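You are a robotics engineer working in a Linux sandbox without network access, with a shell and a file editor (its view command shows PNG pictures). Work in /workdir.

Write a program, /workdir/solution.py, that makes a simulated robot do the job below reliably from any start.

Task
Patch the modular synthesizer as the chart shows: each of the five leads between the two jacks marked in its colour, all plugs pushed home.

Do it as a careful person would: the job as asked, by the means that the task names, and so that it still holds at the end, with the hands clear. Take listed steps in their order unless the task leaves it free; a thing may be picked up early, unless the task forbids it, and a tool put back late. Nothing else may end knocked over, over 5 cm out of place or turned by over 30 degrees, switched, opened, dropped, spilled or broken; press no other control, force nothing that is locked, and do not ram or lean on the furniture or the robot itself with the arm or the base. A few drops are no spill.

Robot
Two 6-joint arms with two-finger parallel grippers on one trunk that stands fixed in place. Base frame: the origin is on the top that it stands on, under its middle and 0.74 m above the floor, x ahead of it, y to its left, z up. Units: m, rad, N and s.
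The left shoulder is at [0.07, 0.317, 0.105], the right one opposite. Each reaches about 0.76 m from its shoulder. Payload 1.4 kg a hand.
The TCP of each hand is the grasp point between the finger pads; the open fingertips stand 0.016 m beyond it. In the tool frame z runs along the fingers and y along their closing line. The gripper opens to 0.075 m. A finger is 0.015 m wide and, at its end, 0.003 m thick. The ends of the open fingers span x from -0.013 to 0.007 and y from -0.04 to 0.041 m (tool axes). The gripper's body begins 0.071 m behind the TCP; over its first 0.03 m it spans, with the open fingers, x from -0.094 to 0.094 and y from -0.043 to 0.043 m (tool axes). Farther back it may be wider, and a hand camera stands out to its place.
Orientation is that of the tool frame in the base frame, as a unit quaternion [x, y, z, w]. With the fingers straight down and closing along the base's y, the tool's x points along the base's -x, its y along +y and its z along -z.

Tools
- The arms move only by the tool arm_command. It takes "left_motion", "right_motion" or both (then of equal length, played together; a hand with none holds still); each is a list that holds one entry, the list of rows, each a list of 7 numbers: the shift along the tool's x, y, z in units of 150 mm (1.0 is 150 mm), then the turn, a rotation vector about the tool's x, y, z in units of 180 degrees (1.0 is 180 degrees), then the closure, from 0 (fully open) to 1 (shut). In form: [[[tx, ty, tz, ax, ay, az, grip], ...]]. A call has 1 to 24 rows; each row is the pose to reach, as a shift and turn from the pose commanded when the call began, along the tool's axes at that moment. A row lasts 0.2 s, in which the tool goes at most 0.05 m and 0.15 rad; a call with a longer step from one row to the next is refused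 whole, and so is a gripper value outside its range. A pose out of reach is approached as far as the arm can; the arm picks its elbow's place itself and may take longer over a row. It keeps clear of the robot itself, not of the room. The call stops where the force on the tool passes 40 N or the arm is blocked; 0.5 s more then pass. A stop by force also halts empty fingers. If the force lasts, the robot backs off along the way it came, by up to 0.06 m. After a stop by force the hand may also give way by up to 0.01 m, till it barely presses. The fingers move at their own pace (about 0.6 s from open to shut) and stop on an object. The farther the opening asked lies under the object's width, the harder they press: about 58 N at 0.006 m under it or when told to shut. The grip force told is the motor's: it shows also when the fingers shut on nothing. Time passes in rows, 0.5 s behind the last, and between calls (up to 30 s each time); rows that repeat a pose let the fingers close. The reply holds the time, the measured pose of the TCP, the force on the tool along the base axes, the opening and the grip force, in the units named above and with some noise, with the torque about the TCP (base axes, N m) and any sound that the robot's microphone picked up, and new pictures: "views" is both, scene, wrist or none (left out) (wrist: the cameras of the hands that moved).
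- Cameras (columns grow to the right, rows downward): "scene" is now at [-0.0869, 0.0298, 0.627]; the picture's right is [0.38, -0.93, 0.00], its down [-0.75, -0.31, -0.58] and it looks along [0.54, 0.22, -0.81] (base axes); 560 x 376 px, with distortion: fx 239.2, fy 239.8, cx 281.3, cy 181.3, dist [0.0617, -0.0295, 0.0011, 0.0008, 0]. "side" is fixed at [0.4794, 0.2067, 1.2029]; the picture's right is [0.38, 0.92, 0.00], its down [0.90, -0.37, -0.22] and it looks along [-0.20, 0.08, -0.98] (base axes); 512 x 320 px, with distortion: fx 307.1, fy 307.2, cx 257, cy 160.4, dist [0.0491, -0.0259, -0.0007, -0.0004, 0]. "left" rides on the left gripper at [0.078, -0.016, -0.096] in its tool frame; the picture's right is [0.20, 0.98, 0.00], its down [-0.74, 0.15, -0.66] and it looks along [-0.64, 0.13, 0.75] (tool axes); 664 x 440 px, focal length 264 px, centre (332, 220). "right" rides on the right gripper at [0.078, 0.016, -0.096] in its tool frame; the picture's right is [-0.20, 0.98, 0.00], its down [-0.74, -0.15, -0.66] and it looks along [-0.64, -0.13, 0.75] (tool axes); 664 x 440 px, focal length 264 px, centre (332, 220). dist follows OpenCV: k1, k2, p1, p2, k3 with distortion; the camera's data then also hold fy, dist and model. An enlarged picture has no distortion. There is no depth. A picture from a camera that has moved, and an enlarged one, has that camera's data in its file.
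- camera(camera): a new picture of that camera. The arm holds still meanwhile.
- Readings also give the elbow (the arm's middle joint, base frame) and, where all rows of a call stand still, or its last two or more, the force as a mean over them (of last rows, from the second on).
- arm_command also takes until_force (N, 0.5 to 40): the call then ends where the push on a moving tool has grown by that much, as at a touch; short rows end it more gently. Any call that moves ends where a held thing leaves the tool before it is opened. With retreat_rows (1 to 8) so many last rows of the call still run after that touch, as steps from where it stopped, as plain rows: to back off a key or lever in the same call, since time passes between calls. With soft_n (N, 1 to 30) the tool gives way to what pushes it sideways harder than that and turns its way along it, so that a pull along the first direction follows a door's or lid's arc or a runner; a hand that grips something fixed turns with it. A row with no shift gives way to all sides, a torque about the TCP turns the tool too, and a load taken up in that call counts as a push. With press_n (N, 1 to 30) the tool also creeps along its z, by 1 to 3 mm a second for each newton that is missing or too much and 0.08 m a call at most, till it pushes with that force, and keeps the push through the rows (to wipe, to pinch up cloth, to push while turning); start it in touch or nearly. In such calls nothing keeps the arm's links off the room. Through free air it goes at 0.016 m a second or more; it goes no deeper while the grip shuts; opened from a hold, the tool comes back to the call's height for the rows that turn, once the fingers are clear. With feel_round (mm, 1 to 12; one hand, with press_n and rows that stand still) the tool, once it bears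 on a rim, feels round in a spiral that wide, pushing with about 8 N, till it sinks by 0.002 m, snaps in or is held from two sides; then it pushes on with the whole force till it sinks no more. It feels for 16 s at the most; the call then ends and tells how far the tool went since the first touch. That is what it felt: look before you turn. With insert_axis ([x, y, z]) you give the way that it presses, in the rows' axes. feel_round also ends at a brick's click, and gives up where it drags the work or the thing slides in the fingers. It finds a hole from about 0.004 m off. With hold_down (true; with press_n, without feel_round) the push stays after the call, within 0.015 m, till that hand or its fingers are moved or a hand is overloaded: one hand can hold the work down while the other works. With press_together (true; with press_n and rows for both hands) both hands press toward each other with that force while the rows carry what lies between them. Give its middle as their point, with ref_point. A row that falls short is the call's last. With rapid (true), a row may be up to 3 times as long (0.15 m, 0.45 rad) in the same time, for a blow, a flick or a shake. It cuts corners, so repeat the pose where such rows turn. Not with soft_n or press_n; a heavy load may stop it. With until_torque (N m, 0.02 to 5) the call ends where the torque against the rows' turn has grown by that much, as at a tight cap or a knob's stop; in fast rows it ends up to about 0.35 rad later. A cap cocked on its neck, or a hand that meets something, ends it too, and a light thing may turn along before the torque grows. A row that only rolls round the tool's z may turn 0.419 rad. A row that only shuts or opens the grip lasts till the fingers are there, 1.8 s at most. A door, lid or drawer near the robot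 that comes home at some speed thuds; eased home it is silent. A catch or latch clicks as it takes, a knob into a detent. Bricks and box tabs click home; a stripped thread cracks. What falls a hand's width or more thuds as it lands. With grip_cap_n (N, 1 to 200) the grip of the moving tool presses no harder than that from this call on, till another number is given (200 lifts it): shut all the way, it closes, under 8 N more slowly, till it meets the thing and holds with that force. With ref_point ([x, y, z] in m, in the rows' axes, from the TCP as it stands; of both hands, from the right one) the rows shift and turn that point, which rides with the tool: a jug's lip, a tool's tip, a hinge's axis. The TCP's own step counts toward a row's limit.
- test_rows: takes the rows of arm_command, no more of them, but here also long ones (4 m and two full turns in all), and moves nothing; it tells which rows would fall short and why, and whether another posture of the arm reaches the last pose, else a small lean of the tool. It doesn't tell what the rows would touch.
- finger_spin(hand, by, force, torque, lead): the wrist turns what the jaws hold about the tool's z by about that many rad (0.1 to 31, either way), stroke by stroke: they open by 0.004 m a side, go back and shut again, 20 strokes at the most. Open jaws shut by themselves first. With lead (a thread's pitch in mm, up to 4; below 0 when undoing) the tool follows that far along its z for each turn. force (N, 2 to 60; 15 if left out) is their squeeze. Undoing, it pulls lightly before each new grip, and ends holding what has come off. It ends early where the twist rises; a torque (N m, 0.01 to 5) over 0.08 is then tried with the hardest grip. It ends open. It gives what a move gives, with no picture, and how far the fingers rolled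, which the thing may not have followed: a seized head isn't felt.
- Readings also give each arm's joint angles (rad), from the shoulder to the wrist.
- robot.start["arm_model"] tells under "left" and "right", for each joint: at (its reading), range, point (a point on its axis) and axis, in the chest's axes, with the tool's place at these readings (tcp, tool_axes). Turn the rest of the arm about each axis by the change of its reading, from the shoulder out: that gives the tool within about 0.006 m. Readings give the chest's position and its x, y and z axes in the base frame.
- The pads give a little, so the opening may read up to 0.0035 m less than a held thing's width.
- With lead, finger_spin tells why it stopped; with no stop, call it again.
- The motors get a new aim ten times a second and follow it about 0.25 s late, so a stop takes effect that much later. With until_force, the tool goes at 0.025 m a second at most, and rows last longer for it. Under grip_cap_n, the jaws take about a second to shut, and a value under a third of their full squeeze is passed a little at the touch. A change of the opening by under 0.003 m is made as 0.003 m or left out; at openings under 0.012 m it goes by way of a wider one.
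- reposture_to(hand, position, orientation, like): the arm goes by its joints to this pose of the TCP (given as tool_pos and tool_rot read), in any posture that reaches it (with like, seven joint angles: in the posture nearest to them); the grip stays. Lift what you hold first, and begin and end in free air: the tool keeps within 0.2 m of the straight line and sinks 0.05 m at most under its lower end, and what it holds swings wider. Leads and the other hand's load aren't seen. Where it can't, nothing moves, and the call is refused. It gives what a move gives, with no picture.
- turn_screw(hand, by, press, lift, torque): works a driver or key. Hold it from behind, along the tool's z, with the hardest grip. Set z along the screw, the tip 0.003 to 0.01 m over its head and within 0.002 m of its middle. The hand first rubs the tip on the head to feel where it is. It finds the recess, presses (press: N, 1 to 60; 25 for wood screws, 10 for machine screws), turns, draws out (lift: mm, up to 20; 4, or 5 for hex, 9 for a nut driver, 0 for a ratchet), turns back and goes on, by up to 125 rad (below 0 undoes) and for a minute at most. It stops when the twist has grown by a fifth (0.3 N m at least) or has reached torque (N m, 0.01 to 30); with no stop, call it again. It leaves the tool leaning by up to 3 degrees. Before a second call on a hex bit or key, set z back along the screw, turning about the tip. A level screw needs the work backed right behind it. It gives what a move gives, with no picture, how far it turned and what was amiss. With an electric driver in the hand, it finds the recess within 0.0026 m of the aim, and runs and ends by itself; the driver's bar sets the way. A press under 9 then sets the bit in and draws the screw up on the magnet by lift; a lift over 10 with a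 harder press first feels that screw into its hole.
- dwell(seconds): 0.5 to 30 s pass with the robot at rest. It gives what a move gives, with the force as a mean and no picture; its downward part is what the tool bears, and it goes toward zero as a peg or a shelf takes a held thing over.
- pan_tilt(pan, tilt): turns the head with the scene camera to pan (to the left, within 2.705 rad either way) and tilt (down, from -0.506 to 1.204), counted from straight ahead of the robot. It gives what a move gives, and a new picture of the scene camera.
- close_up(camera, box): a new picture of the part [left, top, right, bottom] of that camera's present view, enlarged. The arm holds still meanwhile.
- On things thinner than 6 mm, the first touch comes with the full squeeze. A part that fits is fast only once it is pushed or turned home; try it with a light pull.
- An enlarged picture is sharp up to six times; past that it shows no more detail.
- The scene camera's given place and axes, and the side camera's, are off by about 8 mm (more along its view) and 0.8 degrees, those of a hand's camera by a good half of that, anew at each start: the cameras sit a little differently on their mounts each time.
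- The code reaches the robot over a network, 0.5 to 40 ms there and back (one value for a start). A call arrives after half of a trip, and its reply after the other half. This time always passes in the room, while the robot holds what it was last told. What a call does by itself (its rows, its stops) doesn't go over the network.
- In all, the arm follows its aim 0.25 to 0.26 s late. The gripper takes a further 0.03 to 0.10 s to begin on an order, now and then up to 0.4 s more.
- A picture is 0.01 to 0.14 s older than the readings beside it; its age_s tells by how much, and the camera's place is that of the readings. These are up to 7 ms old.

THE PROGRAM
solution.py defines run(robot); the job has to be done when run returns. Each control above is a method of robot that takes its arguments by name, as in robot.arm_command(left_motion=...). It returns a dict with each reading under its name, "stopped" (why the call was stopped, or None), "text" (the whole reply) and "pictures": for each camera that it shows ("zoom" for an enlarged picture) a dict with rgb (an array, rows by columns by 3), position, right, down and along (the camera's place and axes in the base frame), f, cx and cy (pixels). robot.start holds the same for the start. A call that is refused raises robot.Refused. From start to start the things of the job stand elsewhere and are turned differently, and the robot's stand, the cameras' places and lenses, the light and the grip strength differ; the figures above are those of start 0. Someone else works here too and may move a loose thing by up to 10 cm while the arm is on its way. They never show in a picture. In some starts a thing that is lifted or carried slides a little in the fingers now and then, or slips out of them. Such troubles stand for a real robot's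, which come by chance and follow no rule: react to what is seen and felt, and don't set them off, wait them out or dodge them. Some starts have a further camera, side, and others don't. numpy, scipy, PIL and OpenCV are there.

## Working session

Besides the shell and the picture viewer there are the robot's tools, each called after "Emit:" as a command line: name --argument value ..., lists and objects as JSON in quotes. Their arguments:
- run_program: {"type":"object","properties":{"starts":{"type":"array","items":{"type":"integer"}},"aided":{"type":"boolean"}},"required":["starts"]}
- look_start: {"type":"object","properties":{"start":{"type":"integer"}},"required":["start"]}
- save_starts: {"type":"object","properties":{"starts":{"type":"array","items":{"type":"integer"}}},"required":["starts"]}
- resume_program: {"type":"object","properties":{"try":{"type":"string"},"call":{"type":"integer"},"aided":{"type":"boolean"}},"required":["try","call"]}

Start 0 reads:
time: 0.0
left_tool_pos: [0.1599, 0.5369, 0.1272]
left_tool_rot: [0.0, 1.0, 0.005, 0.002]
left_contact_force: [-0.3, -0.1, 0.8]
left_moment: [0.0, 0.02, -0.04]
left_opening: 0.075
left_grip_force: 0.1
left_joint angles: [-1.023, 0.009, 0.0, 1.806, 1.316, 1.574, -1.025]
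left_elbow: [0.072, 0.319, 0.3689]
right_tool_pos: [0.3983, -0.2968, 0.1183]
right_tool_rot: [-0.007, 1.0, 0.003, -0.015]
right_contact_force: [-0.5, 0.6, -0.4]
right_moment: [0.01, 0.01, -0.03]
right_opening: 0.075
right_grip_force: 0.2
right_joint angles: [0.007, 0.463, 0.0, 1.286, 1.422, 1.566, -0.005]
right_elbow: [0.198, -0.2989, 0.341]
chest position: [-0.0001, 0.0001, 0.1049]
chest axes: [[1.0, 0.0, 0.0], [0.0, 1.0, 0.0], [0.0, 0.0, 1.0]]
head pan, tilt: [0.387, 0.948]
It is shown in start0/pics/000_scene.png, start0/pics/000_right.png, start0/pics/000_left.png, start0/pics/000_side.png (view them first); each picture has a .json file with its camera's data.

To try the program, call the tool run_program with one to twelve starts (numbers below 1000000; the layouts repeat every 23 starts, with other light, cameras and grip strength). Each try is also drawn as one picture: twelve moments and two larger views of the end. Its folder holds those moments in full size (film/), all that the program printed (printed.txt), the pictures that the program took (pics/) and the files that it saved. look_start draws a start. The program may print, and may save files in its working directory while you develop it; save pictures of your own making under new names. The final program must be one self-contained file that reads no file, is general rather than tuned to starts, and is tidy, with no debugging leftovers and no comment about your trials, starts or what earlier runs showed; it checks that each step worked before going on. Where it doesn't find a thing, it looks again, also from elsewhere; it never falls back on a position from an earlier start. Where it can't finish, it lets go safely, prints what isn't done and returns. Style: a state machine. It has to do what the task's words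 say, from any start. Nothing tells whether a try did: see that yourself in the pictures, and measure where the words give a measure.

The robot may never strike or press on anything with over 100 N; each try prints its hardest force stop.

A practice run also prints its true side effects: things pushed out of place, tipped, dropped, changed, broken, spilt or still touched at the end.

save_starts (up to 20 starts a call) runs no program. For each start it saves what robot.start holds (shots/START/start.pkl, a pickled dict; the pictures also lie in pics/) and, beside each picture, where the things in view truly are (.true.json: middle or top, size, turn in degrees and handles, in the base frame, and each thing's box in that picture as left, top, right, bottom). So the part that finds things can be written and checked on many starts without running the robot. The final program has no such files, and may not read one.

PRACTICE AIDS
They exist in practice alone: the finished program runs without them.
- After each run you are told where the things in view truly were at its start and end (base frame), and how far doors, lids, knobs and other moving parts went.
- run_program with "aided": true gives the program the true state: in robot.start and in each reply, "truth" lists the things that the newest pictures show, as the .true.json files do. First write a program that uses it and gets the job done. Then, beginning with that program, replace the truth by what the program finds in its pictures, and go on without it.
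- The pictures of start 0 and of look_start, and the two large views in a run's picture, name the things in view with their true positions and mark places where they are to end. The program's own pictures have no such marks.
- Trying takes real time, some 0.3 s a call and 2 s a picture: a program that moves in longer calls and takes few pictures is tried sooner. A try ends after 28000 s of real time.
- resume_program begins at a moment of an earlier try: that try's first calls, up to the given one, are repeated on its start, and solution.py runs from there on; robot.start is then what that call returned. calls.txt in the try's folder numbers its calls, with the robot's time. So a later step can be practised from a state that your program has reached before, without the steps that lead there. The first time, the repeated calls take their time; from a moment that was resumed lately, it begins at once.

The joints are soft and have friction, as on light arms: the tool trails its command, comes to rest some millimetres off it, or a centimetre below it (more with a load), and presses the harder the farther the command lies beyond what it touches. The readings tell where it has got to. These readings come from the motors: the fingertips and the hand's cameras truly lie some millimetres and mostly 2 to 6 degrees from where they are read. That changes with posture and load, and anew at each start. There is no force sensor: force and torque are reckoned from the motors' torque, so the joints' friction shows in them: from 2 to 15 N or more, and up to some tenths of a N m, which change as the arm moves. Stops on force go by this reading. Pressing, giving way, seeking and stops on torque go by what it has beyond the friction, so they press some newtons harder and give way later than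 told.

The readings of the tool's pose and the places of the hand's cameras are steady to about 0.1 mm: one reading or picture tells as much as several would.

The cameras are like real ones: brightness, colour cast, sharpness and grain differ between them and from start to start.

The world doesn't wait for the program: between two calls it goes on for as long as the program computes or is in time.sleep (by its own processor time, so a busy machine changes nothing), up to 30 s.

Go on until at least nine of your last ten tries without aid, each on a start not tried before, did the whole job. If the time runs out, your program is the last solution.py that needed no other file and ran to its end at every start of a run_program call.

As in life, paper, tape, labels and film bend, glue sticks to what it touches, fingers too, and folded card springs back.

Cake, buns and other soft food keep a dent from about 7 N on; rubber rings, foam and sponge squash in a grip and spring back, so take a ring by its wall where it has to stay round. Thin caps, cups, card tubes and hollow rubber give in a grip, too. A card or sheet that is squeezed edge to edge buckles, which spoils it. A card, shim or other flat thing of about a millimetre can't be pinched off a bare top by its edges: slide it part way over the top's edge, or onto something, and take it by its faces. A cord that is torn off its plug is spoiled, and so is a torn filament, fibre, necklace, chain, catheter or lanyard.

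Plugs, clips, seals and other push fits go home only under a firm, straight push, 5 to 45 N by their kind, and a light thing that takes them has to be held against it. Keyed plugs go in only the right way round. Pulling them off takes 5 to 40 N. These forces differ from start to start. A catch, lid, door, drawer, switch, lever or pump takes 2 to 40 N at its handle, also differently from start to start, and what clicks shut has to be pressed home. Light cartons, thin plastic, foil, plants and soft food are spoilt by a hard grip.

```bash
cd /workdir; ls -laR . | head -50; for f in start0/pics/*.json; do echo $f; cat $f; echo; done; nproc; free -g; python3 -V; pip list 2>/dev/null
```

```text
.:
total 16
drwxr-xr-x  4 agent agent 4096 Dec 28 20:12 .
drwxr-xr-x 22 root  root  4096 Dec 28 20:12 ..
drwxr-xr-x  2 agent agent 4096 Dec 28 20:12 pics
drwxr-xr-x  3 agent agent 4096 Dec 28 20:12 start0

./pics:
total 8
drwxr-xr-x 2 agent agent 4096 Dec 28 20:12 .
drwxr-xr-x 4 agent agent 4096 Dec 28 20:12 ..

./start0:
total 12
drwxr-xr-x 3 agent agent 4096 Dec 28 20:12 .
drwxr-xr-x 4 agent agent 4096 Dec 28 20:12 ..
drwxr-xr-x 2 agent agent 4096 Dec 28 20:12 pics

./start0/pics:
total 1428
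drwxr-xr-x 2 agent agent   4096 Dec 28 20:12 .
drwxr-xr-x 3 agent agent   4096 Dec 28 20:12 ..
-rw-r--r-- 1 agent agent    194 Jan  1  1970 000_left.json
-rw-r--r-- 1 agent agent 349162 Jan  1  1970 000_left.png
-rw-r--r-- 1 agent agent    198 Jan  1  1970 000_right.json
-rw-r--r-- 1 agent agent 429811 Jan  1  1970 000_right.png
-rw-r--r-- 1 agent agent    274 Jan  1  1970 000_scene.json
-rw-r--r-- 1 agent agent 356158 Jan  1  1970 000_scene.png
-rw-r--r-- 1 agent agent    277 Jan  1  1970 000_side.json
-rw-r--r-- 1 agent agent 298719 Jan  1  1970 000_side.png
start0/pics/000_left.json
{"position": [0.082, 0.5195, 0.2229], "right": [-0.2037, 0.979, 0.0101], "down": [0.7368, 0.1465, 0.6602], "along": [0.6448, 0.142, -0.751], "f": 263.5, "cx": 332.0, "cy": 220.0, "age_s": 0.114}
start0/pics/000_right.json
{"position": [0.3222, -0.2823, 0.2162], "right": [0.1888, 0.982, 0.0005], "down": [0.7601, -0.1466, 0.633], "along": [0.6217, -0.1191, -0.7742], "f": 263.5, "cx": 332.0, "cy": 220.0, "age_s": 0.084}
start0/pics/000_scene.json
{"position": [-0.0869, 0.0298, 0.627], "right": [0.3777, -0.9259, 0.0], "down": [-0.7521, -0.3068, -0.5832], "along": [0.54, 0.2203, -0.8123], "f": 239.2, "cx": 281.3, "cy": 181.3, "fy": 239.8, "dist": [0.0617, -0.0295, 0.0011, 0.0008, 0], "model": "radial", "age_s": 0.081}
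start0/pics/000_side.json
{"position": [0.4794, 0.2067, 1.2029], "right": [0.3828, 0.9238, 0.0], "down": [0.9012, -0.3734, -0.2201], "along": [-0.2034, 0.0843, -0.9755], "f": 307.1, "cx": 257.0, "cy": 160.4, "fy": 307.2, "dist": [0.0491, -0.0259, -0.0007, -0.0004, 0], "model": "radial", "age_s": 0.104}
2
               total        used        free      shared  buff/cache   available
Mem:               3           0           3           0           0           3
Swap:              0           0           0
Python 3.13.15
```

View /workdir/start0/pics/000_scene.png

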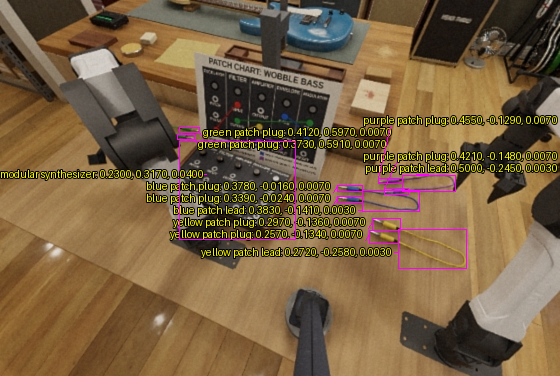

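View /workdir/start0/pics/000_right.png

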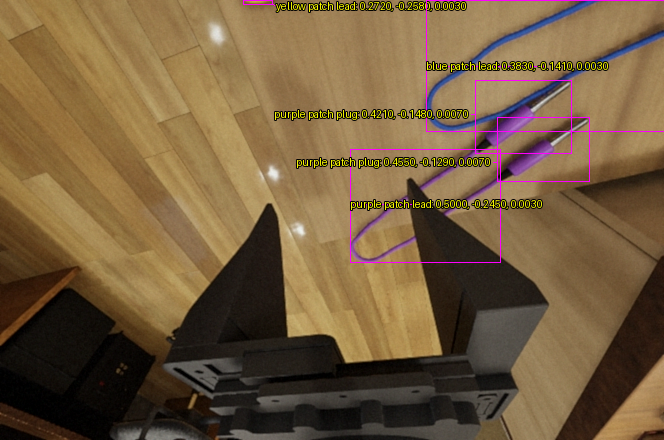

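View /workdir/start0/pics/000_left.png

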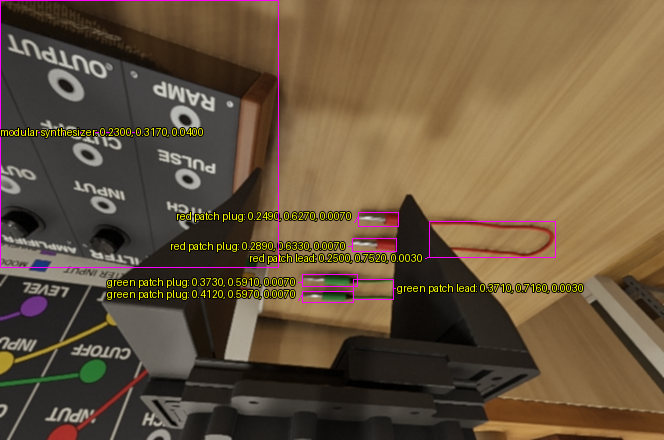

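View /workdir/start0/pics/000_side.png

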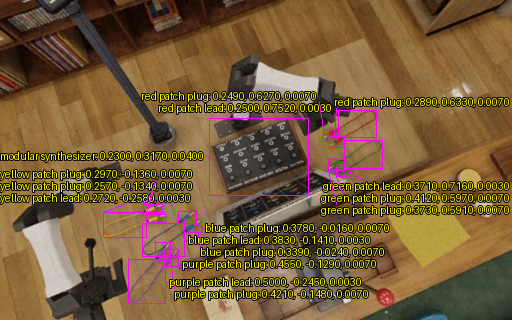

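Emit:
save_starts --starts '[0,1,2,3,4,5,6,7,8,9,10,11,12,13,14,15,16,17,18,19]'

```text
shots/0: start.pkl, pics/000_scene.true.json, pics/000_right.true.json, pics/000_left.true.json, pics/000_side.true.json
shots/1: start.pkl, pics/000_scene.true.json, pics/000_right.true.json, pics/000_left.true.json, pics/000_side.true.json
shots/2: start.pkl, pics/000_scene.true.json, pics/000_right.true.json, pics/000_left.true.json, pics/000_side.true.json
shots/3: start.pkl, pics/000_scene.true.json, pics/000_right.true.json, pics/000_left.true.json, pics/000_side.true.json
shots/4: start.pkl, pics/000_scene.true.json, pics/000_right.true.json, pics/000_left.true.json, pics/000_side.true.json
shots/5: start.pkl, pics/000_scene.true.json, pics/000_right.true.json, pics/000_left.true.json, pics/000_side.true.json
shots/6: start.pkl, pics/000_scene.true.json, pics/000_right.true.json, pics/000_left.true.json, pics/000_side.true.json
shots/7: start.pkl, pics/000_scene.true.json, pics/000_right.true.json, pics/000_left.true.json, pics/000_side.true.json
shots/8: start.pkl, pics/000_scene.true.json, pics/000_right.true.json, pics/000_left.true.json, pics/000_side.true.json
shots/9: start.pkl, pics/000_scene.true.json, pics/000_right.true.json, pics/000_left.true.json, pics/000_side.true.json
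shots/10: start.pkl, pics/000_scene.true.json, pics/000_right.true.json, pics/000_left.true.json, pics/000_side.true.json
shots/11: start.pkl, pics/000_scene.true.json, pics/000_right.true.json, pics/000_left.true.json, pics/000_side.true.json
shots/12: start.pkl, pics/000_scene.true.json, pics/000_right.true.json, pics/000_left.true.json, pics/000_side.true.json
shots/13: start.pkl, pics/000_scene.true.json, pics/000_right.true.json, pics/000_left.true.json, pics/000_side.true.json
shots/14: start.pkl, pics/000_scene.true.json, pics/000_right.true.json, pics/000_left.true.json, pics/000_side.true.json
shots/15: start.pkl, pics/000_scene.true.json, pics/000_right.true.json, pics/000_left.true.json, pics/000_side.true.json
shots/16: start.pkl, pics/000_scene.true.json, pics/000_right.true.json, pics/000_left.true.json, pics/000_side.true.json
shots/17: start.pkl, pics/000_scene.true.json, pics/000_right.true.json, pics/000_left.true.json, pics/000_side.true.json
shots/18: start.pkl, pics/000_scene.true.json, pics/000_right.true.json, pics/000_left.true.json, pics/000_side.true.json
shots/19: start.pkl, pics/000_scene.true.json, pics/000_right.true.json, pics/000_left.true.json, pics/000_side.true.json
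```

```bash
cd /workdir; python3 -c "
import numpy, scipy, PIL, cv2
print(numpy.__version__, scipy.__version__, PIL.__version__, cv2.__version__)"; python3 -c "import matplotlib; print(matplotlib.__version__)"; python3 -c "import torch"; python3 -c "import sklearn"; python3 -c "import mujoco"; which gcc g++; ls shots/0 shots/0/pics
```

```text
2.3.5 1.16.1 12.3.0 4.12.0
shots/0:
pics
start.pkl

shots/0/pics:
000_left.json
000_left.png
000_left.true.json
000_right.json
000_right.png
000_right.true.json
000_scene.json
000_scene.png
000_scene.true.json
000_side.json
000_side.png
000_side.true.jsonTraceback (most recent call last):
  File "<string>", line 1, in <module>
    import matplotlib; print(matplotlib.__version__)
    ^^^^^^^^^^^^^^^^^
ModuleNotFoundError: No module named 'matplotlib'
Traceback (most recent call last):
  File "<string>", line 1, in <module>
    import torch
ModuleNotFoundError: No module named 'torch'
Traceback (most recent call last):
  File "<string>", line 1, in <module>
    import sklearn
ModuleNotFoundError: No module named 'sklearn'
which: no gcc in (/usr/local/sbin:/usr/local/bin:/usr/sbin:/usr/bin:/sbin:/bin)
which: no g++ in (/usr/local/sbin:/usr/local/bin:/usr/sbin:/usr/bin:/sbin:/bin)
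```

Emit:
save_starts --starts '[20,21,22,23,24,25,26,27,28,29,30,31,32,33,34,35,36,37,38,39]'

```text
shots/20: start.pkl, pics/000_scene.true.json, pics/000_right.true.json, pics/000_left.true.json, pics/000_side.true.json
shots/21: start.pkl, pics/000_scene.true.json, pics/000_right.true.json, pics/000_left.true.json, pics/000_side.true.json
shots/22: start.pkl, pics/000_scene.true.json, pics/000_right.true.json, pics/000_left.true.json, pics/000_side.true.json
shots/23: start.pkl, pics/000_scene.true.json, pics/000_right.true.json, pics/000_left.true.json, pics/000_side.true.json
shots/24: start.pkl, pics/000_scene.true.json, pics/000_right.true.json, pics/000_left.true.json, pics/000_side.true.json
shots/25: start.pkl, pics/000_scene.true.json, pics/000_right.true.json, pics/000_left.true.json, pics/000_side.true.json
shots/26: start.pkl, pics/000_scene.true.json, pics/000_right.true.json, pics/000_left.true.json, pics/000_side.true.json
shots/27: start.pkl, pics/000_scene.true.json, pics/000_right.true.json, pics/000_left.true.json, pics/000_side.true.json
shots/28: start.pkl, pics/000_scene.true.json, pics/000_right.true.json, pics/000_left.true.json, pics/000_side.true.json
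shots/29: start.pkl, pics/000_scene.true.json, pics/000_right.true.json, pics/000_left.true.json, pics/000_side.true.json
shots/30: start.pkl, pics/000_scene.true.json, pics/000_right.true.json, pics/000_left.true.json, pics/000_side.true.json
shots/31: start.pkl, pics/000_scene.true.json, pics/000_right.true.json, pics/000_left.true.json, pics/000_side.true.json
shots/32: start.pkl, pics/000_scene.true.json, pics/000_right.true.json, pics/000_left.true.json, pics/000_side.true.json
shots/33: start.pkl, pics/000_scene.true.json, pics/000_right.true.json, pics/000_left.true.json, pics/000_side.true.json
shots/34: start.pkl, pics/000_scene.true.json, pics/000_right.true.json, pics/000_left.true.json, pics/000_side.true.json
shots/35: start.pkl, pics/000_scene.true.json, pics/000_right.true.json, pics/000_left.true.json, pics/000_side.true.json
shots/36: start.pkl, pics/000_scene.true.json, pics/000_right.true.json, pics/000_left.true.json, pics/000_side.true.json
shots/37: start.pkl, pics/000_scene.true.json, pics/000_right.true.json, pics/000_left.true.json, pics/000_side.true.json
shots/38: start.pkl, pics/000_scene.true.json, pics/000_right.true.json, pics/000_left.true.json, pics/000_side.true.json
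shots/39: start.pkl, pics/000_scene.true.json, pics/000_right.true.json, pics/000_left.true.json, pics/000_side.true.json
```

```bash
cd /workdir; cat shots/0/pics/000_scene.true.json; echo; python3 -c "
import pickle
s=pickle.load(open('shots/0/start.pkl','rb'))
for k,v in s.items():
    if k=='pictures':
        for c,p in v.items(): print(c,{a:(b if a!='rgb' else b.shape) for a,b in p.items()})
    else: print(k,repr(v))
"
```

```text
{"time_s": 0.0, "things": [{"name": "red patch lead", "centre": [0.25, 0.752, 0.003], "corners": [[0.244, 0.662, 0.007], [0.283, 0.668, 0.007], [0.255, 0.83, 0.002], [0.224, 0.823, 0.002]], "top_z": 0.007}, {"name": "red patch plug", "centre": [0.289, 0.633, 0.007], "size": [0.014, 0.014, 0.075], "yaw": -169.0, "tilt": 90, "foot_top_z": [0.0, 0.014]}, {"name": "red patch plug", "centre": [0.249, 0.627, 0.007], "size": [0.014, 0.014, 0.075], "yaw": -169.0, "tilt": 90, "foot_top_z": [0.0, 0.014]}, {"name": "yellow patch lead", "centre": [0.272, -0.258, 0.003], "corners": [[0.287, -0.33, 0.002], [0.295, -0.171, 0.007], [0.255, -0.169, 0.007], [0.252, -0.326, 0.002]], "top_z": 0.007, "box": [398, 229, 466, 268]}, {"name": "yellow patch plug", "centre": [0.257, -0.134, 0.007], "size": [0.014, 0.014, 0.075], "yaw": 0.0, "tilt": 90, "foot_top_z": [0.0, 0.014], "box": [369, 230, 398, 243]}, {"name": "yellow patch plug", "centre": [0.297, -0.136, 0.007], "size": [0.014, 0.014, 0.075], "yaw": -1.0, "tilt": 90, "foot_top_z": [0.0, 0.014], "box": [372, 218, 400, 230]}, {"name": "green patch lead", "centre": [0.371, 0.716, 0.003], "corners": [[0.366, 0.626, 0.007], [0.406, 0.632, 0.007], [0.378, 0.789, 0.002], [0.346, 0.784, 0.002]], "top_z": 0.007}, {"name": "green patch plug", "centre": [0.412, 0.597, 0.007], "size": [0.014, 0.014, 0.075], "yaw":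 -168.0, "tilt": 90, "foot_top_z": [0.0, 0.014], "box": [179, 127, 199, 132]}, {"name": "green patch plug", "centre": [0.373, 0.591, 0.007], "size": [0.014, 0.014, 0.075], "yaw": -168.0, "tilt": 90, "foot_top_z": [0.0, 0.014], "box": [177, 134, 194, 139]}, {"name": "blue patch lead", "centre": [0.383, -0.141, 0.003], "corners": [[0.385, -0.216, 0.002], [0.413, -0.205, 0.002], [0.385, -0.051, 0.007], [0.346, -0.059, 0.007]], "top_z": 0.007, "box": [362, 190, 419, 211]}, {"name": "blue patch plug", "centre": [0.339, -0.024, 0.007], "size": [0.014, 0.014, 0.075], "yaw": 14.0, "tilt": 90, "foot_top_z": [0.0, 0.014], "box": [337, 196, 362, 202]}, {"name": "blue patch plug", "centre": [0.378, -0.016, 0.007], "size": [0.014, 0.014, 0.075], "yaw": 15.0, "tilt": 90, "foot_top_z": [0.0, 0.014], "box": [337, 185, 362, 191]}, {"name": "purple patch lead", "centre": [0.5, -0.245, 0.003], "corners": [[0.52, -0.313, 0.002], [0.551, -0.297, 0.0], [0.473, -0.159, 0.007], [0.438, -0.179, 0.007]], "top_z": 0.007, "box": [402, 175, 455, 191]}, {"name": "purple patch plug", "centre": [0.421, -0.148, 0.007], "size": [0.014, 0.014, 0.075], "yaw": -152.0, "tilt": 90, "foot_top_z": [0.0, 0.014], "box": [384, 188, 408, 194]}, {"name": "purple patch plug", "centre": [0.455, -0.129, 0.007], "size": [0.014, 0.014, 0.075], "yaw": 29.0, "tilt": 90, "foot_top_z": [0.0, 0.014], "box": [378, 178, 402, 183]}, {"name": "modular synthesizer", "centre": [0.23, 0.317, 0.04], "size": [0.334, 0.19, 0.08], "yaw": -92.0, "tilt": 0, "foot_top_z": [0.0, 0.08], "box": [179, 141, 295, 239]}]}
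stopped None
text 'time: 0.0\nleft_tool_pos: [0.1599, 0.5369, 0.1272]\nleft_tool_rot: [0.0, 1.0, 0.005, 0.002]\nleft_contact_force: [-0.3, -0.1, 0.8]\nleft_moment: [0.0, 0.02, -0.04]\nleft_opening: 0.075\nleft_grip_force: 0.1\nleft_joint angles: [-1.023, 0.009, 0.0, 1.806, 1.316, 1.574, -1.025]\nleft_elbow: [0.072, 0.319, 0.3689]\nright_tool_pos: [0.3983, -0.2968, 0.1183]\nright_tool_rot: [-0.007, 1.0, 0.003, -0.015]\nright_contact_force: [-0.5, 0.6, -0.4]\nright_moment: [0.01, 0.01, -0.03]\nright_opening: 0.075\nright_grip_force: 0.2\nright_joint angles: [0.007, 0.463, 0.0, 1.286, 1.422, 1.566, -0.005]\nright_elbow: [0.198, -0.2989, 0.341]\nchest position: [-0.0001, 0.0001, 0.1049]\nchest axes: [[1.0, 0.0, 0.0], [0.0, 1.0, 0.0], [0.0, 0.0, 1.0]]\nhead pan, tilt: [0.387, 0.948]'
time 0.0
left_tool_pos [0.1599, 0.5369, 0.1272]
left_tool_rot [0.0, 1.0, 0.005, 0.002]
left_contact_force [-0.3, -0.1, 0.8]
left_moment [0.0, 0.02, -0.04]
left_opening 0.075
left_grip_force 0.1
left_joint angles [-1.023, 0.009, 0.0, 1.806, 1.316, 1.574, -1.025]
left_elbow [0.072, 0.319, 0.3689]
right_tool_pos [0.3983, -0.2968, 0.1183]
right_tool_rot [-0.007, 1.0, 0.003, -0.015]
right_contact_force [-0.5, 0.6, -0.4]
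right_moment [0.01, 0.01, -0.03]
right_opening 0.075
right_grip_force 0.2
right_joint angles [0.007, 0.463, 0.0, 1.286, 1.422, 1.566, -0.005]
right_elbow [0.198, -0.2989, 0.341]
chest position [-0.0001, 0.0001, 0.1049]
chest axes [[1.0, 0.0, 0.0], [0.0, 1.0, 0.0], [0.0, 0.0, 1.0]]
head pan, tilt [0.387, 0.948]
scene {'position': array([-0.0869,  0.0298,  0.627 ]), 'right': array([ 0.3777, -0.9259,  0.    ]), 'down': array([-0.7521, -0.3068, -0.5832]), 'along': array([ 0.54  ,  0.2203, -0.8123]), 'f': 239.2, 'cx': 281.3, 'cy': 181.3, 'fy': 239.8, 'dist': array([ 0.0617, -0.0295,  0.0011,  0.0008,  0.    ]), 'model': 'radial', 'age_s': 0.081, 'rgb': (376, 560, 3)}
right {'position': array([ 0.3222, -0.2823,  0.2162]), 'right': array([1.888e-01, 9.820e-01, 5.000e-04]), 'down': array([ 0.7601, -0.1466,  0.633 ]), 'along': array([ 0.6217, -0.1191, -0.7742]), 'f': 263.5, 'cx': 332.0, 'cy': 220.0, 'age_s': 0.084, 'rgb': (440, 664, 3)}
left {'position': array([0.082 , 0.5195, 0.2229]), 'right': array([-0.2037,  0.979 ,  0.0101]), 'down': array([0.7368, 0.1465, 0.6602]), 'along': array([ 0.6448,  0.142 , -0.751 ]), 'f': 263.5, 'cx': 332.0, 'cy': 220.0, 'age_s': 0.114, 'rgb': (440, 664, 3)}
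side {'position': array([0.4794, 0.2067, 1.2029]), 'right': array([0.3828, 0.9238, 0.    ]), 'down': array([ 0.9012, -0.3734, -0.2201]), 'along': array([-0.2034,  0.0843, -0.9755]), 'f': 307.1, 'cx': 257.0, 'cy': 160.4, 'fy': 307.2, 'dist': array([ 0.0491, -0.0259, -0.0007, -0.0004,  0.    ]), 'model': 'radial', 'age_s': 0.104, 'rgb': (320, 512, 3)}
arm_model {'left': {'at': [-1.02346, 0.00908, 0.00017, 1.80694, 1.31528, 1.57376, -1.02364], 'range': [[-2.58309, 3.01942], [-1.53589, 2.05949], [0.0, 0.0], [0.03491, 3.05433], [-1.53589, 1.53589], [0.03491, 3.10669], [-2.05949, 2.05949]], 'point': [[0.06, 0.3, -0.0409], [0.0704, 0.3171, 0.0], [0.0704, 0.3171, 0.0], [0.0717, 0.3191, 0.264], [0.203, 0.5345, 0.2627], [0.2239, 0.5689, 0.1891], [0.2034, 0.5355, 0.1534]], 'axis': [[0.0, 0.0, -1.0], [-0.8539, 0.5204, 0.0], [0.0, 0.0, 0.0], [-0.8539, 0.5204, 0.0], [-0.8539, 0.5204, 0.0], [0.5204, 0.8539, 0.0103], [-0.0027, -0.0103, 0.9999]], 'slides': [False, False, False, False, False, False, False], 'tcp': [0.1598, 0.5369, 0.0223], 'tool_axes': [[-1.0, 0.0002, -0.0027], [0.0002, 0.9999, 0.0103], [0.0027, 0.0103, -0.9999]]}, 'right': {'at': [0.00733, 0.46164, 0.0, 1.28701, 1.42314, 1.56469, -0.00611], 'range': [[-2.58309, 3.01942], [-1.53589, 2.05949], [0.0, 0.0], [0.03491, 3.05433], [-1.53589, 1.53589], [0.03491, 3.10669], [-2.05949, 2.05949]], 'point': [[0.06, -0.3, -0.0409], [0.08, -0.2998, 0.0], [0.08, -0.2998, 0.0], [0.1976, -0.299, 0.2364], [0.4494, -0.2971, 0.2521], [0.4866, -0.2968, 0.1769], [0.446, -0.2969, 0.1428]], 'axis': [[0.0, 0.0, 1.0], [-0.0074, 1.0, 0.0], [0.0, 0.0, 0.0], [-0.0074, 1.0, 0.0], [-0.0074, 1.0, 0.0], [-0.9995, -0.0074, 0.0303], [-0.0304, 0.0059, -0.9995]], 'slides': [False, False, False, False, False, False, False], 'tcp': [0.3981, -0.2968, 0.0132], 'tool_axes':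 [[-0.9995, -0.0134, 0.0303], [-0.0132, 0.9999, 0.0063], [-0.0304, 0.0059, -0.9995]]}}
```

```bash
cd /workdir; mkdir -p v; cat > mont.py <<'E'
import sys, cv2, numpy as np
def mont(ims, cols, scale=1.0):
    h=max(i.shape[0] for i in ims); w=max(i.shape[1] for i in ims)
    rows=(len(ims)+cols-1)//cols
    M=np.zeros((rows*h,cols*w,3),np.uint8)
    for k,i in enumerate(ims):
        r,c=divmod(k,cols); M[r*h:r*h+i.shape[0],c*w:c*w+i.shape[1]]=i
    if scale!=1: M=cv2.resize(M,None,fx=scale,fy=scale,interpolation=cv2.INTER_AREA if scale<1 else cv2.INTER_CUBIC)
    return M
if __name__=='__main__':
    out,cols,scale=sys.argv[1],int(sys.argv[2]),float(sys.argv[3])
    ims=[]
    for f in sys.argv[4:]:
        i=cv2.imread(f)
        cv2.putText(i,f.replace('/pics','').replace('.png','')[-26:],(3,14),0,0.5,(0,255,255),1)
        ims.append(i)
    cv2.imwrite(out,mont(ims,cols,scale))
E
python3 mont.py v/a.png 3 1 shots/{0,1,2,3,4,5,6,7,8}/pics/000_scene.png
python3 - <<'E'
import json,pickle,numpy as np
for s in range(40):
    t=json.load(open(f'shots/{s}/pics/000_scene.true.json'))['things']
    st=pickle.load(open(f'shots/{s}/start.pkl','rb'))
    sy=[x for x in t if 'synth' in x['name']][0]
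    print(s,sy['centre'],sy['size'],sy['yaw'],st['head pan, tilt'],st['left_tool_pos'],st['right_tool_pos'], 'side' in st['pictures'], len(t))
E
```

```text
0 [0.23, 0.317, 0.04] [0.334, 0.19, 0.08] -92.0 [0.387, 0.948] [0.1599, 0.5369, 0.1272] [0.3983, -0.2968, 0.1183] True 16
1 [0.24, 0.276, 0.04] [0.334, 0.19, 0.08] -95.0 [0.38, 0.976] [0.1653, 0.5395, 0.1267] [0.3977, -0.2965, 0.119] True 16
2 [0.239, 0.204, 0.04] [0.334, 0.19, 0.08] -91.0 [0.297, 1.155] [0.1706, 0.5331, 0.1298] [0.3979, -0.2968, 0.1207] True 16
3 [0.249, 0.208, 0.04] [0.334, 0.19, 0.08] -88.0 [0.213, 0.934] [0.1715, 0.5378, 0.1217] [0.3978, -0.2971, 0.1206] True 16
4 [0.239, 0.231, 0.04] [0.334, 0.19, 0.08] -87.0 [0.323, 0.99] [0.1679, 0.5384, 0.1358] [0.3982, -0.2968, 0.1203] True 16
5 [0.237, 0.293, 0.04] [0.334, 0.19, 0.08] -92.0 [0.291, 0.974] [0.162, 0.5399, 0.121] [0.3981, -0.2967, 0.1202] True 16
6 [0.229, 0.285, 0.04] [0.334, 0.19, 0.08] -86.0 [0.312, 1.176] [0.162, 0.5397, 0.1402] [0.3978, -0.2972, 0.1209] True 16
7 [0.224, 0.198, 0.04] [0.334, 0.19, 0.08] -91.0 [0.281, 1.047] [0.1967, 0.5212, 0.1248] [0.3962, -0.297, 0.1214] True 16
8 [0.249, 0.315, 0.04] [0.334, 0.19, 0.08] -88.0 [0.414, 1.121] [0.069, 0.5721, 0.1306] [0.3981, -0.2968, 0.12] True 16
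9 [0.236, 0.28, 0.04] [0.334, 0.19, 0.08] -86.0 [0.295, 1.033] [0.1632, 0.5396, 0.135] [0.3978, -0.2964, 0.1207] True 16Traceback (most recent call last):
  File "<stdin>", line 5, in <module>
IndexError: list index out of range
```

View /workdir/v/a.png

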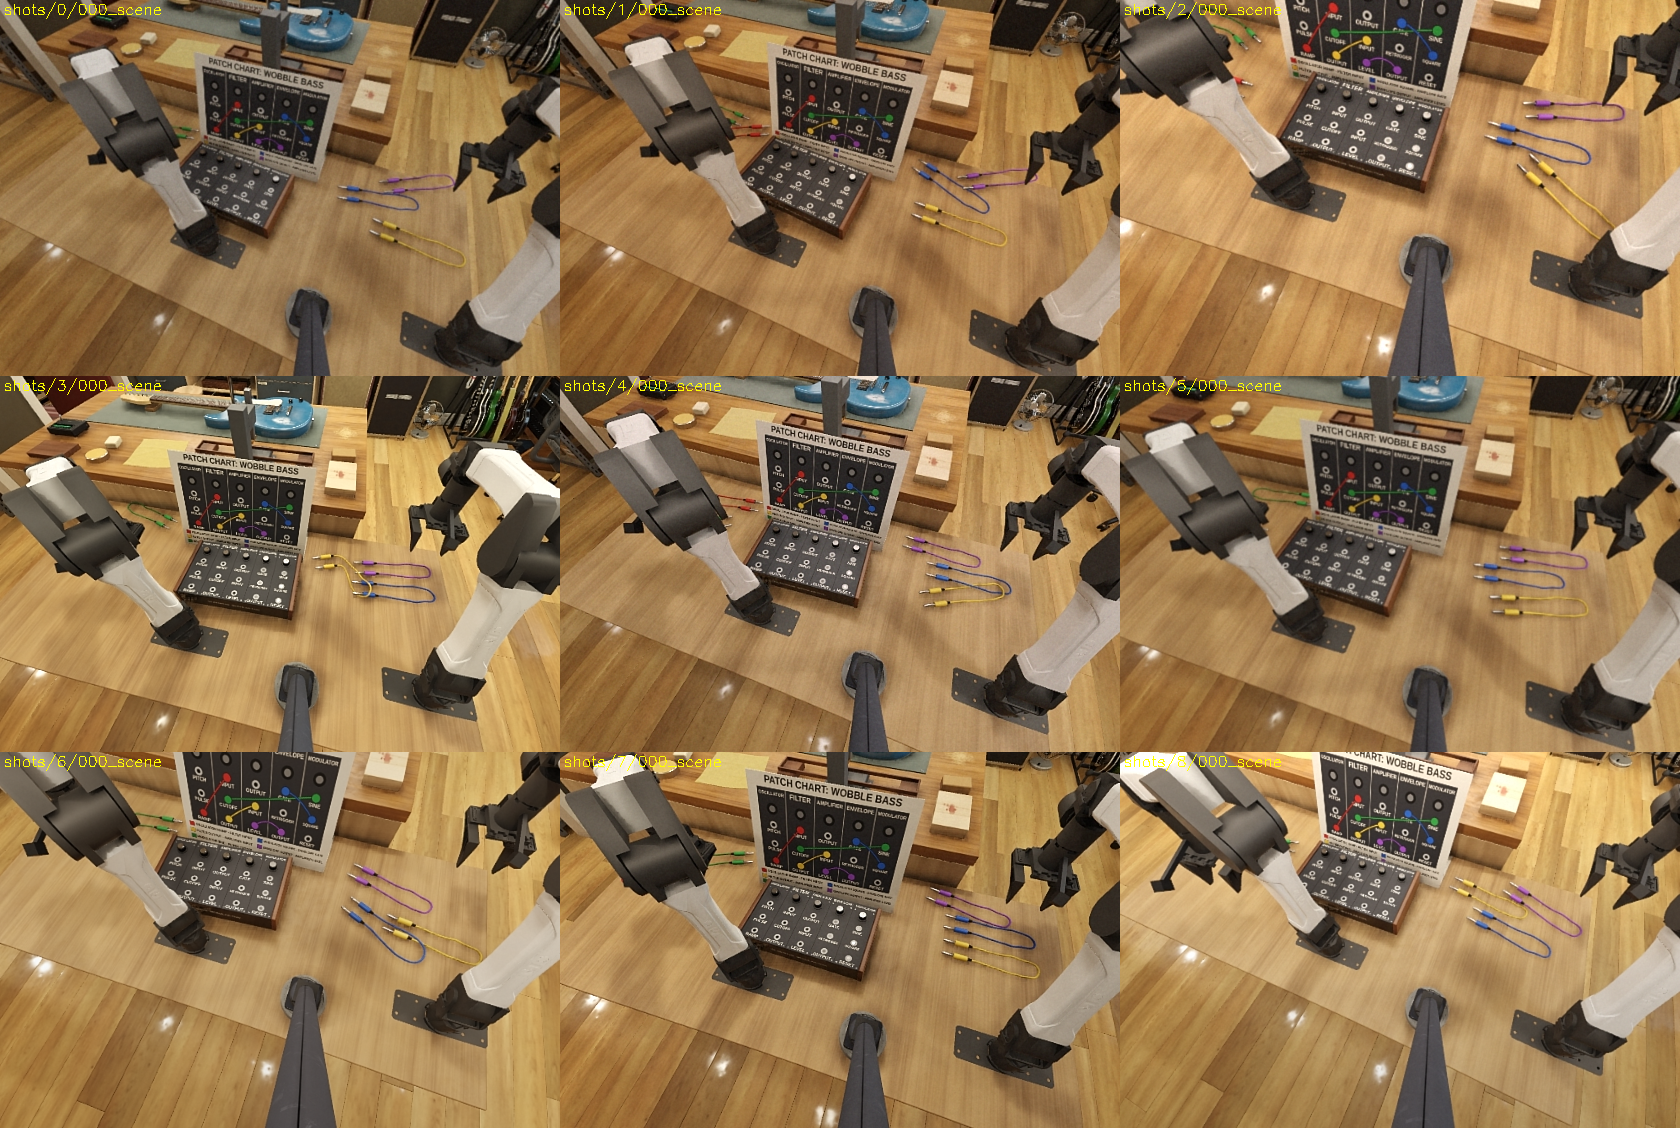

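```bash
cd /workdir; python3 mont.py v/a.png 4 0.85 shots/{9,10,11,12,13,14,15,16,17,18,19,20,21,22,23,24}/pics/000_scene.png
python3 - <<'E'
import json,pickle,numpy as np,glob
for s in range(40):
    T={}
    for f in glob.glob(f'shots/{s}/pics/*.true.json'):
        for x in json.load(open(f))['things']:
            T[(x['name'],tuple(x['centre']))]=x
    t=list(T.values())
    st=pickle.load(open(f'shots/{s}/start.pkl','rb'))
    sy=[x for x in t if 'synth' in x['name']]
    if sy:
        sy=sy[0]
        print(s,sy['centre'][:2],sy['yaw'],st['head pan, tilt'],np.round(st['pictures']['scene']['position'],2),st['left_tool_pos'], 'side' in st['pictures'], len(t))
    else: print(s,[x['name'] for x in t])
    print('     ',' '.join('%s(%.2f,%.2f,%.3f;%d)'%(x['name'][0],*x['centre'],x['yaw']) for x in sorted(t,key=lambda x:x['name']) if 'plug' in x['name'])) if s<23 else 0
E
```

```text
0 [0.23, 0.317] -92.0 [0.387, 0.948] [-0.09  0.03  0.63] [0.1599, 0.5369, 0.1272] True 16
      b(0.34,-0.02,0.007;14) b(0.38,-0.02,0.007;15) g(0.41,0.60,0.007;-168) g(0.37,0.59,0.007;-168) p(0.42,-0.15,0.007;-152) p(0.46,-0.13,0.007;29) r(0.29,0.63,0.007;-169) r(0.25,0.63,0.007;-169) y(0.26,-0.13,0.007;0) y(0.30,-0.14,0.007;-1)
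1 [0.24, 0.276] -95.0 [0.38, 0.976] [-0.09  0.03  0.62] [0.1653, 0.5395, 0.1267] True 16
      b(0.42,-0.03,0.007;-20) b(0.46,-0.04,0.007;-20) g(0.44,0.64,0.007;174) g(0.40,0.64,0.007;174) p(0.42,-0.18,0.007;-170) p(0.46,-0.16,0.007;29) r(0.42,0.54,0.007;-153) r(0.38,0.53,0.007;-153) y(0.27,-0.07,0.007;1) y(0.31,-0.07,0.007;1)
2 [0.239, 0.204] -91.0 [0.297, 1.155] [-0.1   0.02  0.61] [0.1706, 0.5331, 0.1298] True 16
      b(0.32,-0.09,0.007;0) b(0.36,-0.10,0.007;0) g(0.46,0.62,0.007;152) g(0.42,0.64,0.007;151) p(0.42,-0.17,0.007;18) p(0.46,-0.17,0.007;17) r(0.30,0.57,0.007;178) r(0.26,0.57,0.007;178) y(0.25,-0.17,0.007;-31) y(0.29,-0.19,0.007;-32)
3 [0.249, 0.208] -88.0 [0.213, 0.934] [-0.08  0.02  0.63] [0.1715, 0.5378, 0.1217] True 16
      b(0.28,-0.16,0.007;96) b(0.33,-0.16,0.007;8) g(0.46,0.57,0.007;164) g(0.42,0.58,0.007;165) p(0.36,-0.17,0.007;4) p(0.40,-0.16,0.007;11) r(0.30,0.65,0.007;165) r(0.26,0.66,0.007;166) y(0.36,-0.04,0.007;22) y(0.40,-0.02,0.007;22)
4 [0.239, 0.231] -87.0 [0.323, 0.99] [-0.09  0.02  0.62] [0.1679, 0.5384, 0.1358] True 16
      b(0.33,-0.14,0.007;-87) b(0.37,-0.14,0.007;6) g(0.31,0.60,0.007;-148) g(0.28,0.58,0.007;-148) p(0.41,-0.06,0.007;1) p(0.45,-0.06,0.007;0) r(0.42,0.54,0.007;-172) r(0.38,0.54,0.007;-171) y(0.24,-0.14,0.007;35) y(0.28,-0.13,0.007;-164)
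5 [0.237, 0.293] -92.0 [0.291, 0.974] [-0.09  0.02  0.62] [0.162, 0.5399, 0.121] True 16
      b(0.32,-0.09,0.007;10) b(0.36,-0.09,0.007;11) g(0.48,0.54,0.007;-173) g(0.44,0.53,0.007;-173) p(0.41,-0.16,0.007;11) p(0.45,-0.15,0.007;10) r(0.30,0.62,0.007;-177) r(0.26,0.62,0.007;-177) y(0.24,-0.15,0.007;18) y(0.28,-0.14,0.007;17)
6 [0.229, 0.285] -86.0 [0.312, 1.176] [-0.1   0.02  0.61] [0.162, 0.5397, 0.1402] True 16
      b(0.25,-0.07,0.007;-23) b(0.29,-0.08,0.007;-21) g(0.41,0.54,0.007;-174) g(0.37,0.54,0.007;-173) p(0.37,-0.06,0.007;-14) p(0.41,-0.07,0.007;-14) r(0.29,0.63,0.007;180) r(0.25,0.63,0.007;-180) y(0.23,-0.18,0.007;2) y(0.27,-0.19,0.007;-6)
7 [0.224, 0.198] -91.0 [0.281, 1.047] [-0.09  0.02  0.62] [0.1967, 0.5212, 0.1248] True 16
      b(0.35,-0.18,0.007;2) b(0.39,-0.18,0.007;2) g(0.44,0.53,0.007;-157) g(0.40,0.51,0.007;-157) p(0.43,-0.12,0.007;-8) p(0.47,-0.13,0.007;-9) r(0.30,0.63,0.007;-167) r(0.26,0.62,0.007;-167) y(0.27,-0.19,0.007;1) y(0.31,-0.19,0.007;1)
8 [0.249, 0.315] -88.0 [0.414, 1.121] [-0.1   0.03  0.61] [0.069, 0.5721, 0.1306] True 16
      b(0.29,-0.06,0.007;-8) b(0.33,-0.06,0.007;-7) g(0.34,0.63,0.007;-162) g(0.30,0.62,0.007;-160) p(0.42,-0.13,0.007;-18) p(0.46,-0.14,0.007;-19) r(0.29,0.73,0.007;113) r(0.25,0.71,0.007;15) y(0.38,0.02,0.007;-5) y(0.41,0.02,0.007;-6)
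9 [0.236, 0.28] -86.0 [0.295, 1.033] [-0.09  0.02  0.62] [0.1632, 0.5396, 0.135] True 16
      b(0.35,-0.12,0.007;1) b(0.39,-0.12,0.007;1) g(0.38,0.61,0.007;155) g(0.34,0.63,0.007;156) p(0.43,-0.16,0.007;-10) p(0.47,-0.17,0.007;-11) r(0.28,0.61,0.007;-167) r(0.25,0.60,0.007;-167) y(0.27,-0.08,0.007;8) y(0.31,-0.08,0.007;8)
10 ['red patch lead', 'red patch plug', 'red patch plug', 'yellow patch lead', 'yellow patch plug', 'yellow patch plug', 'green patch lead', 'green patch plug', 'green patch plug', 'blue patch lead', 'blue patch plug', 'blue patch plug', 'purple patch lead', 'purple patch plug', 'purple patch plug', 'maple block']
      b(0.35,-0.17,0.007;-88) b(0.39,-0.18,0.007;2) g(0.40,0.68,0.007;-177) g(0.36,0.68,0.007;-177) p(0.44,-0.15,0.007;-166) p(0.48,-0.15,0.008;-102) r(0.29,0.64,0.007;167) r(0.25,0.65,0.007;164) y(0.25,-0.08,0.007;20) y(0.29,-0.07,0.007;21)
11 [0.237, 0.276] -84.0 [0.304, 1.051] [-0.09  0.02  0.62] [0.1644, 0.5396, 0.1194] True 16
      b(0.40,-0.03,0.007;-22) b(0.43,-0.04,0.007;-22) g(0.46,0.57,0.007;-149) g(0.42,0.55,0.007;-149) p(0.42,-0.17,0.007;-11) p(0.46,-0.18,0.007;-11) r(0.27,0.62,0.007;158) r(0.24,0.63,0.007;158) y(0.25,-0.11,0.007;-30) y(0.28,-0.13,0.007;-30)
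12 [0.243, 0.219] -92.0 [0.258, 0.911] [-0.08  0.02  0.63] [0.1696, 0.5385, 0.1164] True 16
      b(0.32,-0.10,0.007;1) b(0.36,-0.10,0.007;1) g(0.44,0.63,0.007;151) g(0.40,0.65,0.007;150) p(0.44,-0.11,0.007;13) p(0.48,-0.10,0.007;13) r(0.29,0.57,0.007;173) r(0.25,0.58,0.007;174) y(0.21,-0.18,0.007;1) y(0.25,-0.18,0.007;0)
13 [0.252, 0.274] -89.0 [0.286, 1.042] [-0.09  0.02  0.62] [0.165, 0.5391, 0.1279] True 16
      b(0.25,-0.06,0.007;-19) b(0.29,-0.08,0.007;-17) g(0.43,0.55,0.007;158) g(0.40,0.57,0.007;159) p(0.41,-0.04,0.007;46) p(0.44,-0.02,0.007;32) r(0.29,0.59,0.007;-148) r(0.26,0.57,0.007;-147) y(0.23,-0.19,0.007;9) y(0.27,-0.18,0.007;9)
14 [0.225, 0.279] -87.0 [0.269, 1.042] [-0.09  0.02  0.62] [0.164, 0.5356, 0.1283] True 16
      b(0.33,-0.18,0.007;0) b(0.36,-0.18,0.007;0) g(0.43,0.60,0.007;156) g(0.39,0.61,0.007;157) p(0.38,-0.04,0.007;-1) p(0.42,-0.04,0.007;-1) r(0.29,0.64,0.007;-166) r(0.25,0.63,0.007;-165) y(0.24,-0.15,0.007;4) y(0.28,-0.15,0.007;4)
15 [0.251, 0.273] -89.0 [0.398, 1.122] [-0.1   0.03  0.61] [0.1658, 0.5391, 0.1341] True 16
      b(0.26,-0.06,0.007;-20) b(0.29,-0.08,0.007;-20) g(0.46,0.54,0.007;-146) g(0.43,0.52,0.007;-146) p(0.42,-0.13,0.007;-29) p(0.45,-0.15,0.007;-29) r(0.26,0.67,0.007;142) r(0.23,0.70,0.007;143) y(0.36,-0.04,0.007;14) y(0.40,-0.03,0.007;16)
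16 [0.242, 0.269] -90.0 [0.265, 0.866] [-0.08  0.02  0.63] [0.165, 0.5397, 0.1262] True 16
      b(0.31,-0.13,0.007;-31) b(0.35,-0.15,0.007;-30) g(0.44,0.53,0.007;-176) g(0.40,0.53,0.007;-175) p(0.40,-0.07,0.007;6) p(0.44,-0.07,0.007;6) r(0.28,0.62,0.007;164) r(0.24,0.63,0.007;164) y(0.20,-0.19,0.007;-18) y(0.24,-0.17,0.007;-61)
17 [0.233, 0.325] -95.0 [0.326, 0.956] [-0.09  0.03  0.63] [0.0688, 0.5716, 0.131] True 16
      b(0.38,0.01,0.007;27) b(0.41,0.02,0.007;27) g(0.43,0.72,0.007;-150) g(0.39,0.71,0.007;-178) p(0.43,-0.10,0.007;107) p(0.47,-0.09,0.007;20) r(0.29,0.71,0.007;-13) r(0.25,0.73,0.007;-19) y(0.24,-0.07,0.007;14) y(0.28,-0.06,0.007;13)
18 ['red patch lead', 'red patch plug', 'red patch plug', 'yellow patch lead', 'yellow patch plug', 'yellow patch plug', 'green patch lead', 'green patch plug', 'green patch plug', 'blue patch lead', 'blue patch plug', 'blue patch plug', 'purple patch lead', 'purple patch plug', 'purple patch plug', 'maple block']
      b(0.33,-0.03,0.007;-23) b(0.36,-0.05,0.007;-34) g(0.40,0.69,0.007;163) g(0.36,0.71,0.007;163) p(0.42,-0.10,0.007;5) p(0.46,-0.10,0.007;5) r(0.29,0.69,0.007;160) r(0.26,0.71,0.007;160) y(0.27,-0.13,0.007;-1) y(0.30,-0.13,0.007;74)
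19 [0.233, 0.207] -86.0 [0.218, 0.89] [-0.08  0.02  0.63] [0.1957, 0.5268, 0.1169] True 16
      b(0.34,-0.13,0.007;-15) b(0.38,-0.17,0.007;-22) g(0.42,0.52,0.007;167) g(0.38,0.53,0.007;168) p(0.44,-0.20,0.007;17) p(0.48,-0.19,0.007;16) r(0.28,0.56,0.007;-154) r(0.24,0.54,0.007;-153) y(0.24,-0.17,0.007;7) y(0.29,-0.16,0.007;-85)
20 [0.229, 0.221] -86.0 [0.304, 0.808] [-0.08  0.03  0.64] [0.1681, 0.5381, 0.1373] True 16
      b(0.35,-0.14,0.007;1) b(0.39,-0.14,0.007;162) g(0.45,0.56,0.007;171) g(0.41,0.57,0.007;171) p(0.43,-0.03,0.007;18) p(0.47,-0.02,0.007;18) r(0.28,0.64,0.007;178) r(0.24,0.64,0.007;179) y(0.25,-0.14,0.007;22) y(0.28,-0.13,0.007;15)
21 ['red patch lead', 'red patch plug', 'red patch plug', 'yellow patch lead', 'yellow patch plug', 'yellow patch plug', 'green patch lead', 'green patch plug', 'green patch plug', 'blue patch lead', 'blue patch plug', 'blue patch plug', 'purple patch lead', 'purple patch plug', 'purple patch plug', 'maple block']
      b(0.26,-0.06,0.007;-6) b(0.30,-0.07,0.007;-2) g(0.41,0.64,0.007;-179) g(0.37,0.64,0.007;-179) p(0.38,-0.07,0.007;2) p(0.42,-0.07,0.007;2) r(0.28,0.65,0.007;-159) r(0.24,0.63,0.007;-158) y(0.21,-0.18,0.007;5) y(0.26,-0.18,0.007;-87)
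22 [0.247, 0.206] -91.0 [0.312, 1.038] [-0.09  0.02  0.62] [0.171, 0.5369, 0.1275] True 16
      b(0.33,-0.17,0.007;12) b(0.37,-0.17,0.007;12) g(0.36,0.57,0.007;167) g(0.32,0.58,0.007;167) p(0.38,-0.03,0.007;8) p(0.42,-0.02,0.007;7) r(0.29,0.69,0.007;-159) r(0.26,0.67,0.007;-159) y(0.25,-0.12,0.007;17) y(0.29,-0.11,0.007;17)
23 [0.23, 0.317] -92.0 [0.337, 0.939] [-0.08  0.03  0.63] [0.1596, 0.5368, 0.1274] True 16
24 [0.24, 0.276] -95.0 [0.283, 0.939] [-0.08  0.02  0.63] [0.1652, 0.5394, 0.1266] True 16
25 [0.239, 0.204] -91.0 [0.283, 1.031] [-0.09  0.02  0.62] [0.1707, 0.5333, 0.1296] True 16
26 [0.249, 0.208] -88.0 [0.314, 1.045] [-0.09  0.02  0.62] [0.1714, 0.5376, 0.1216] True 16
27 [0.239, 0.231] -87.0 [0.326, 0.902] [-0.08  0.03  0.63] [0.1676, 0.5382, 0.1356] True 16
28 [0.237, 0.293] -92.0 [0.382, 0.923] [-0.09  0.03  0.63] [0.1625, 0.5402, 0.1209] True 16
29 [0.229, 0.285] -86.0 [0.295, 0.99] [-0.09  0.02  0.62] [0.1618, 0.5399, 0.1401] True 16
30 [0.224, 0.198] -91.0 [0.251, 0.946] [-0.08  0.02  0.63] [0.196, 0.5214, 0.1271] True 16
31 [0.249, 0.315] -88.0 [0.449, 0.887] [-0.09  0.04  0.63] [0.0689, 0.572, 0.1301] True 16
32 [0.236, 0.28] -86.0 [0.323, 0.819] [-0.08  0.03  0.64] [0.1631, 0.5398, 0.135] True 16
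33 ['red patch lead', 'red patch plug', 'red patch plug', 'yellow patch lead', 'yellow patch plug', 'yellow patch plug', 'green patch lead', 'green patch plug', 'green patch plug', 'blue patch lead', 'blue patch plug', 'blue patch plug', 'purple patch lead', 'purple patch plug', 'purple patch plug', 'maple block']
34 [0.237, 0.276] -84.0 [0.33, 1.07] [-0.09  0.02  0.62] [0.1648, 0.5398, 0.1194] True 16
35 [0.243, 0.219] -92.0 [0.279, 0.833] [-0.08  0.02  0.64] [0.1695, 0.5385, 0.1164] True 16
36 [0.252, 0.274] -89.0 [0.26, 0.93] [-0.08  0.02  0.63] [0.1651, 0.5391, 0.1276] True 16
37 [0.225, 0.279] -87.0 [0.323, 0.934] [-0.08  0.03  0.63] [0.1641, 0.5357, 0.1282] True 16
38 [0.251, 0.273] -89.0 [0.325, 0.904] [-0.08  0.03  0.63] [0.1656, 0.5393, 0.1338] True 16
39 [0.242, 0.269] -90.0 [0.278, 1.101] [-0.09  0.02  0.62] [0.1648, 0.5397, 0.126] True 16
```

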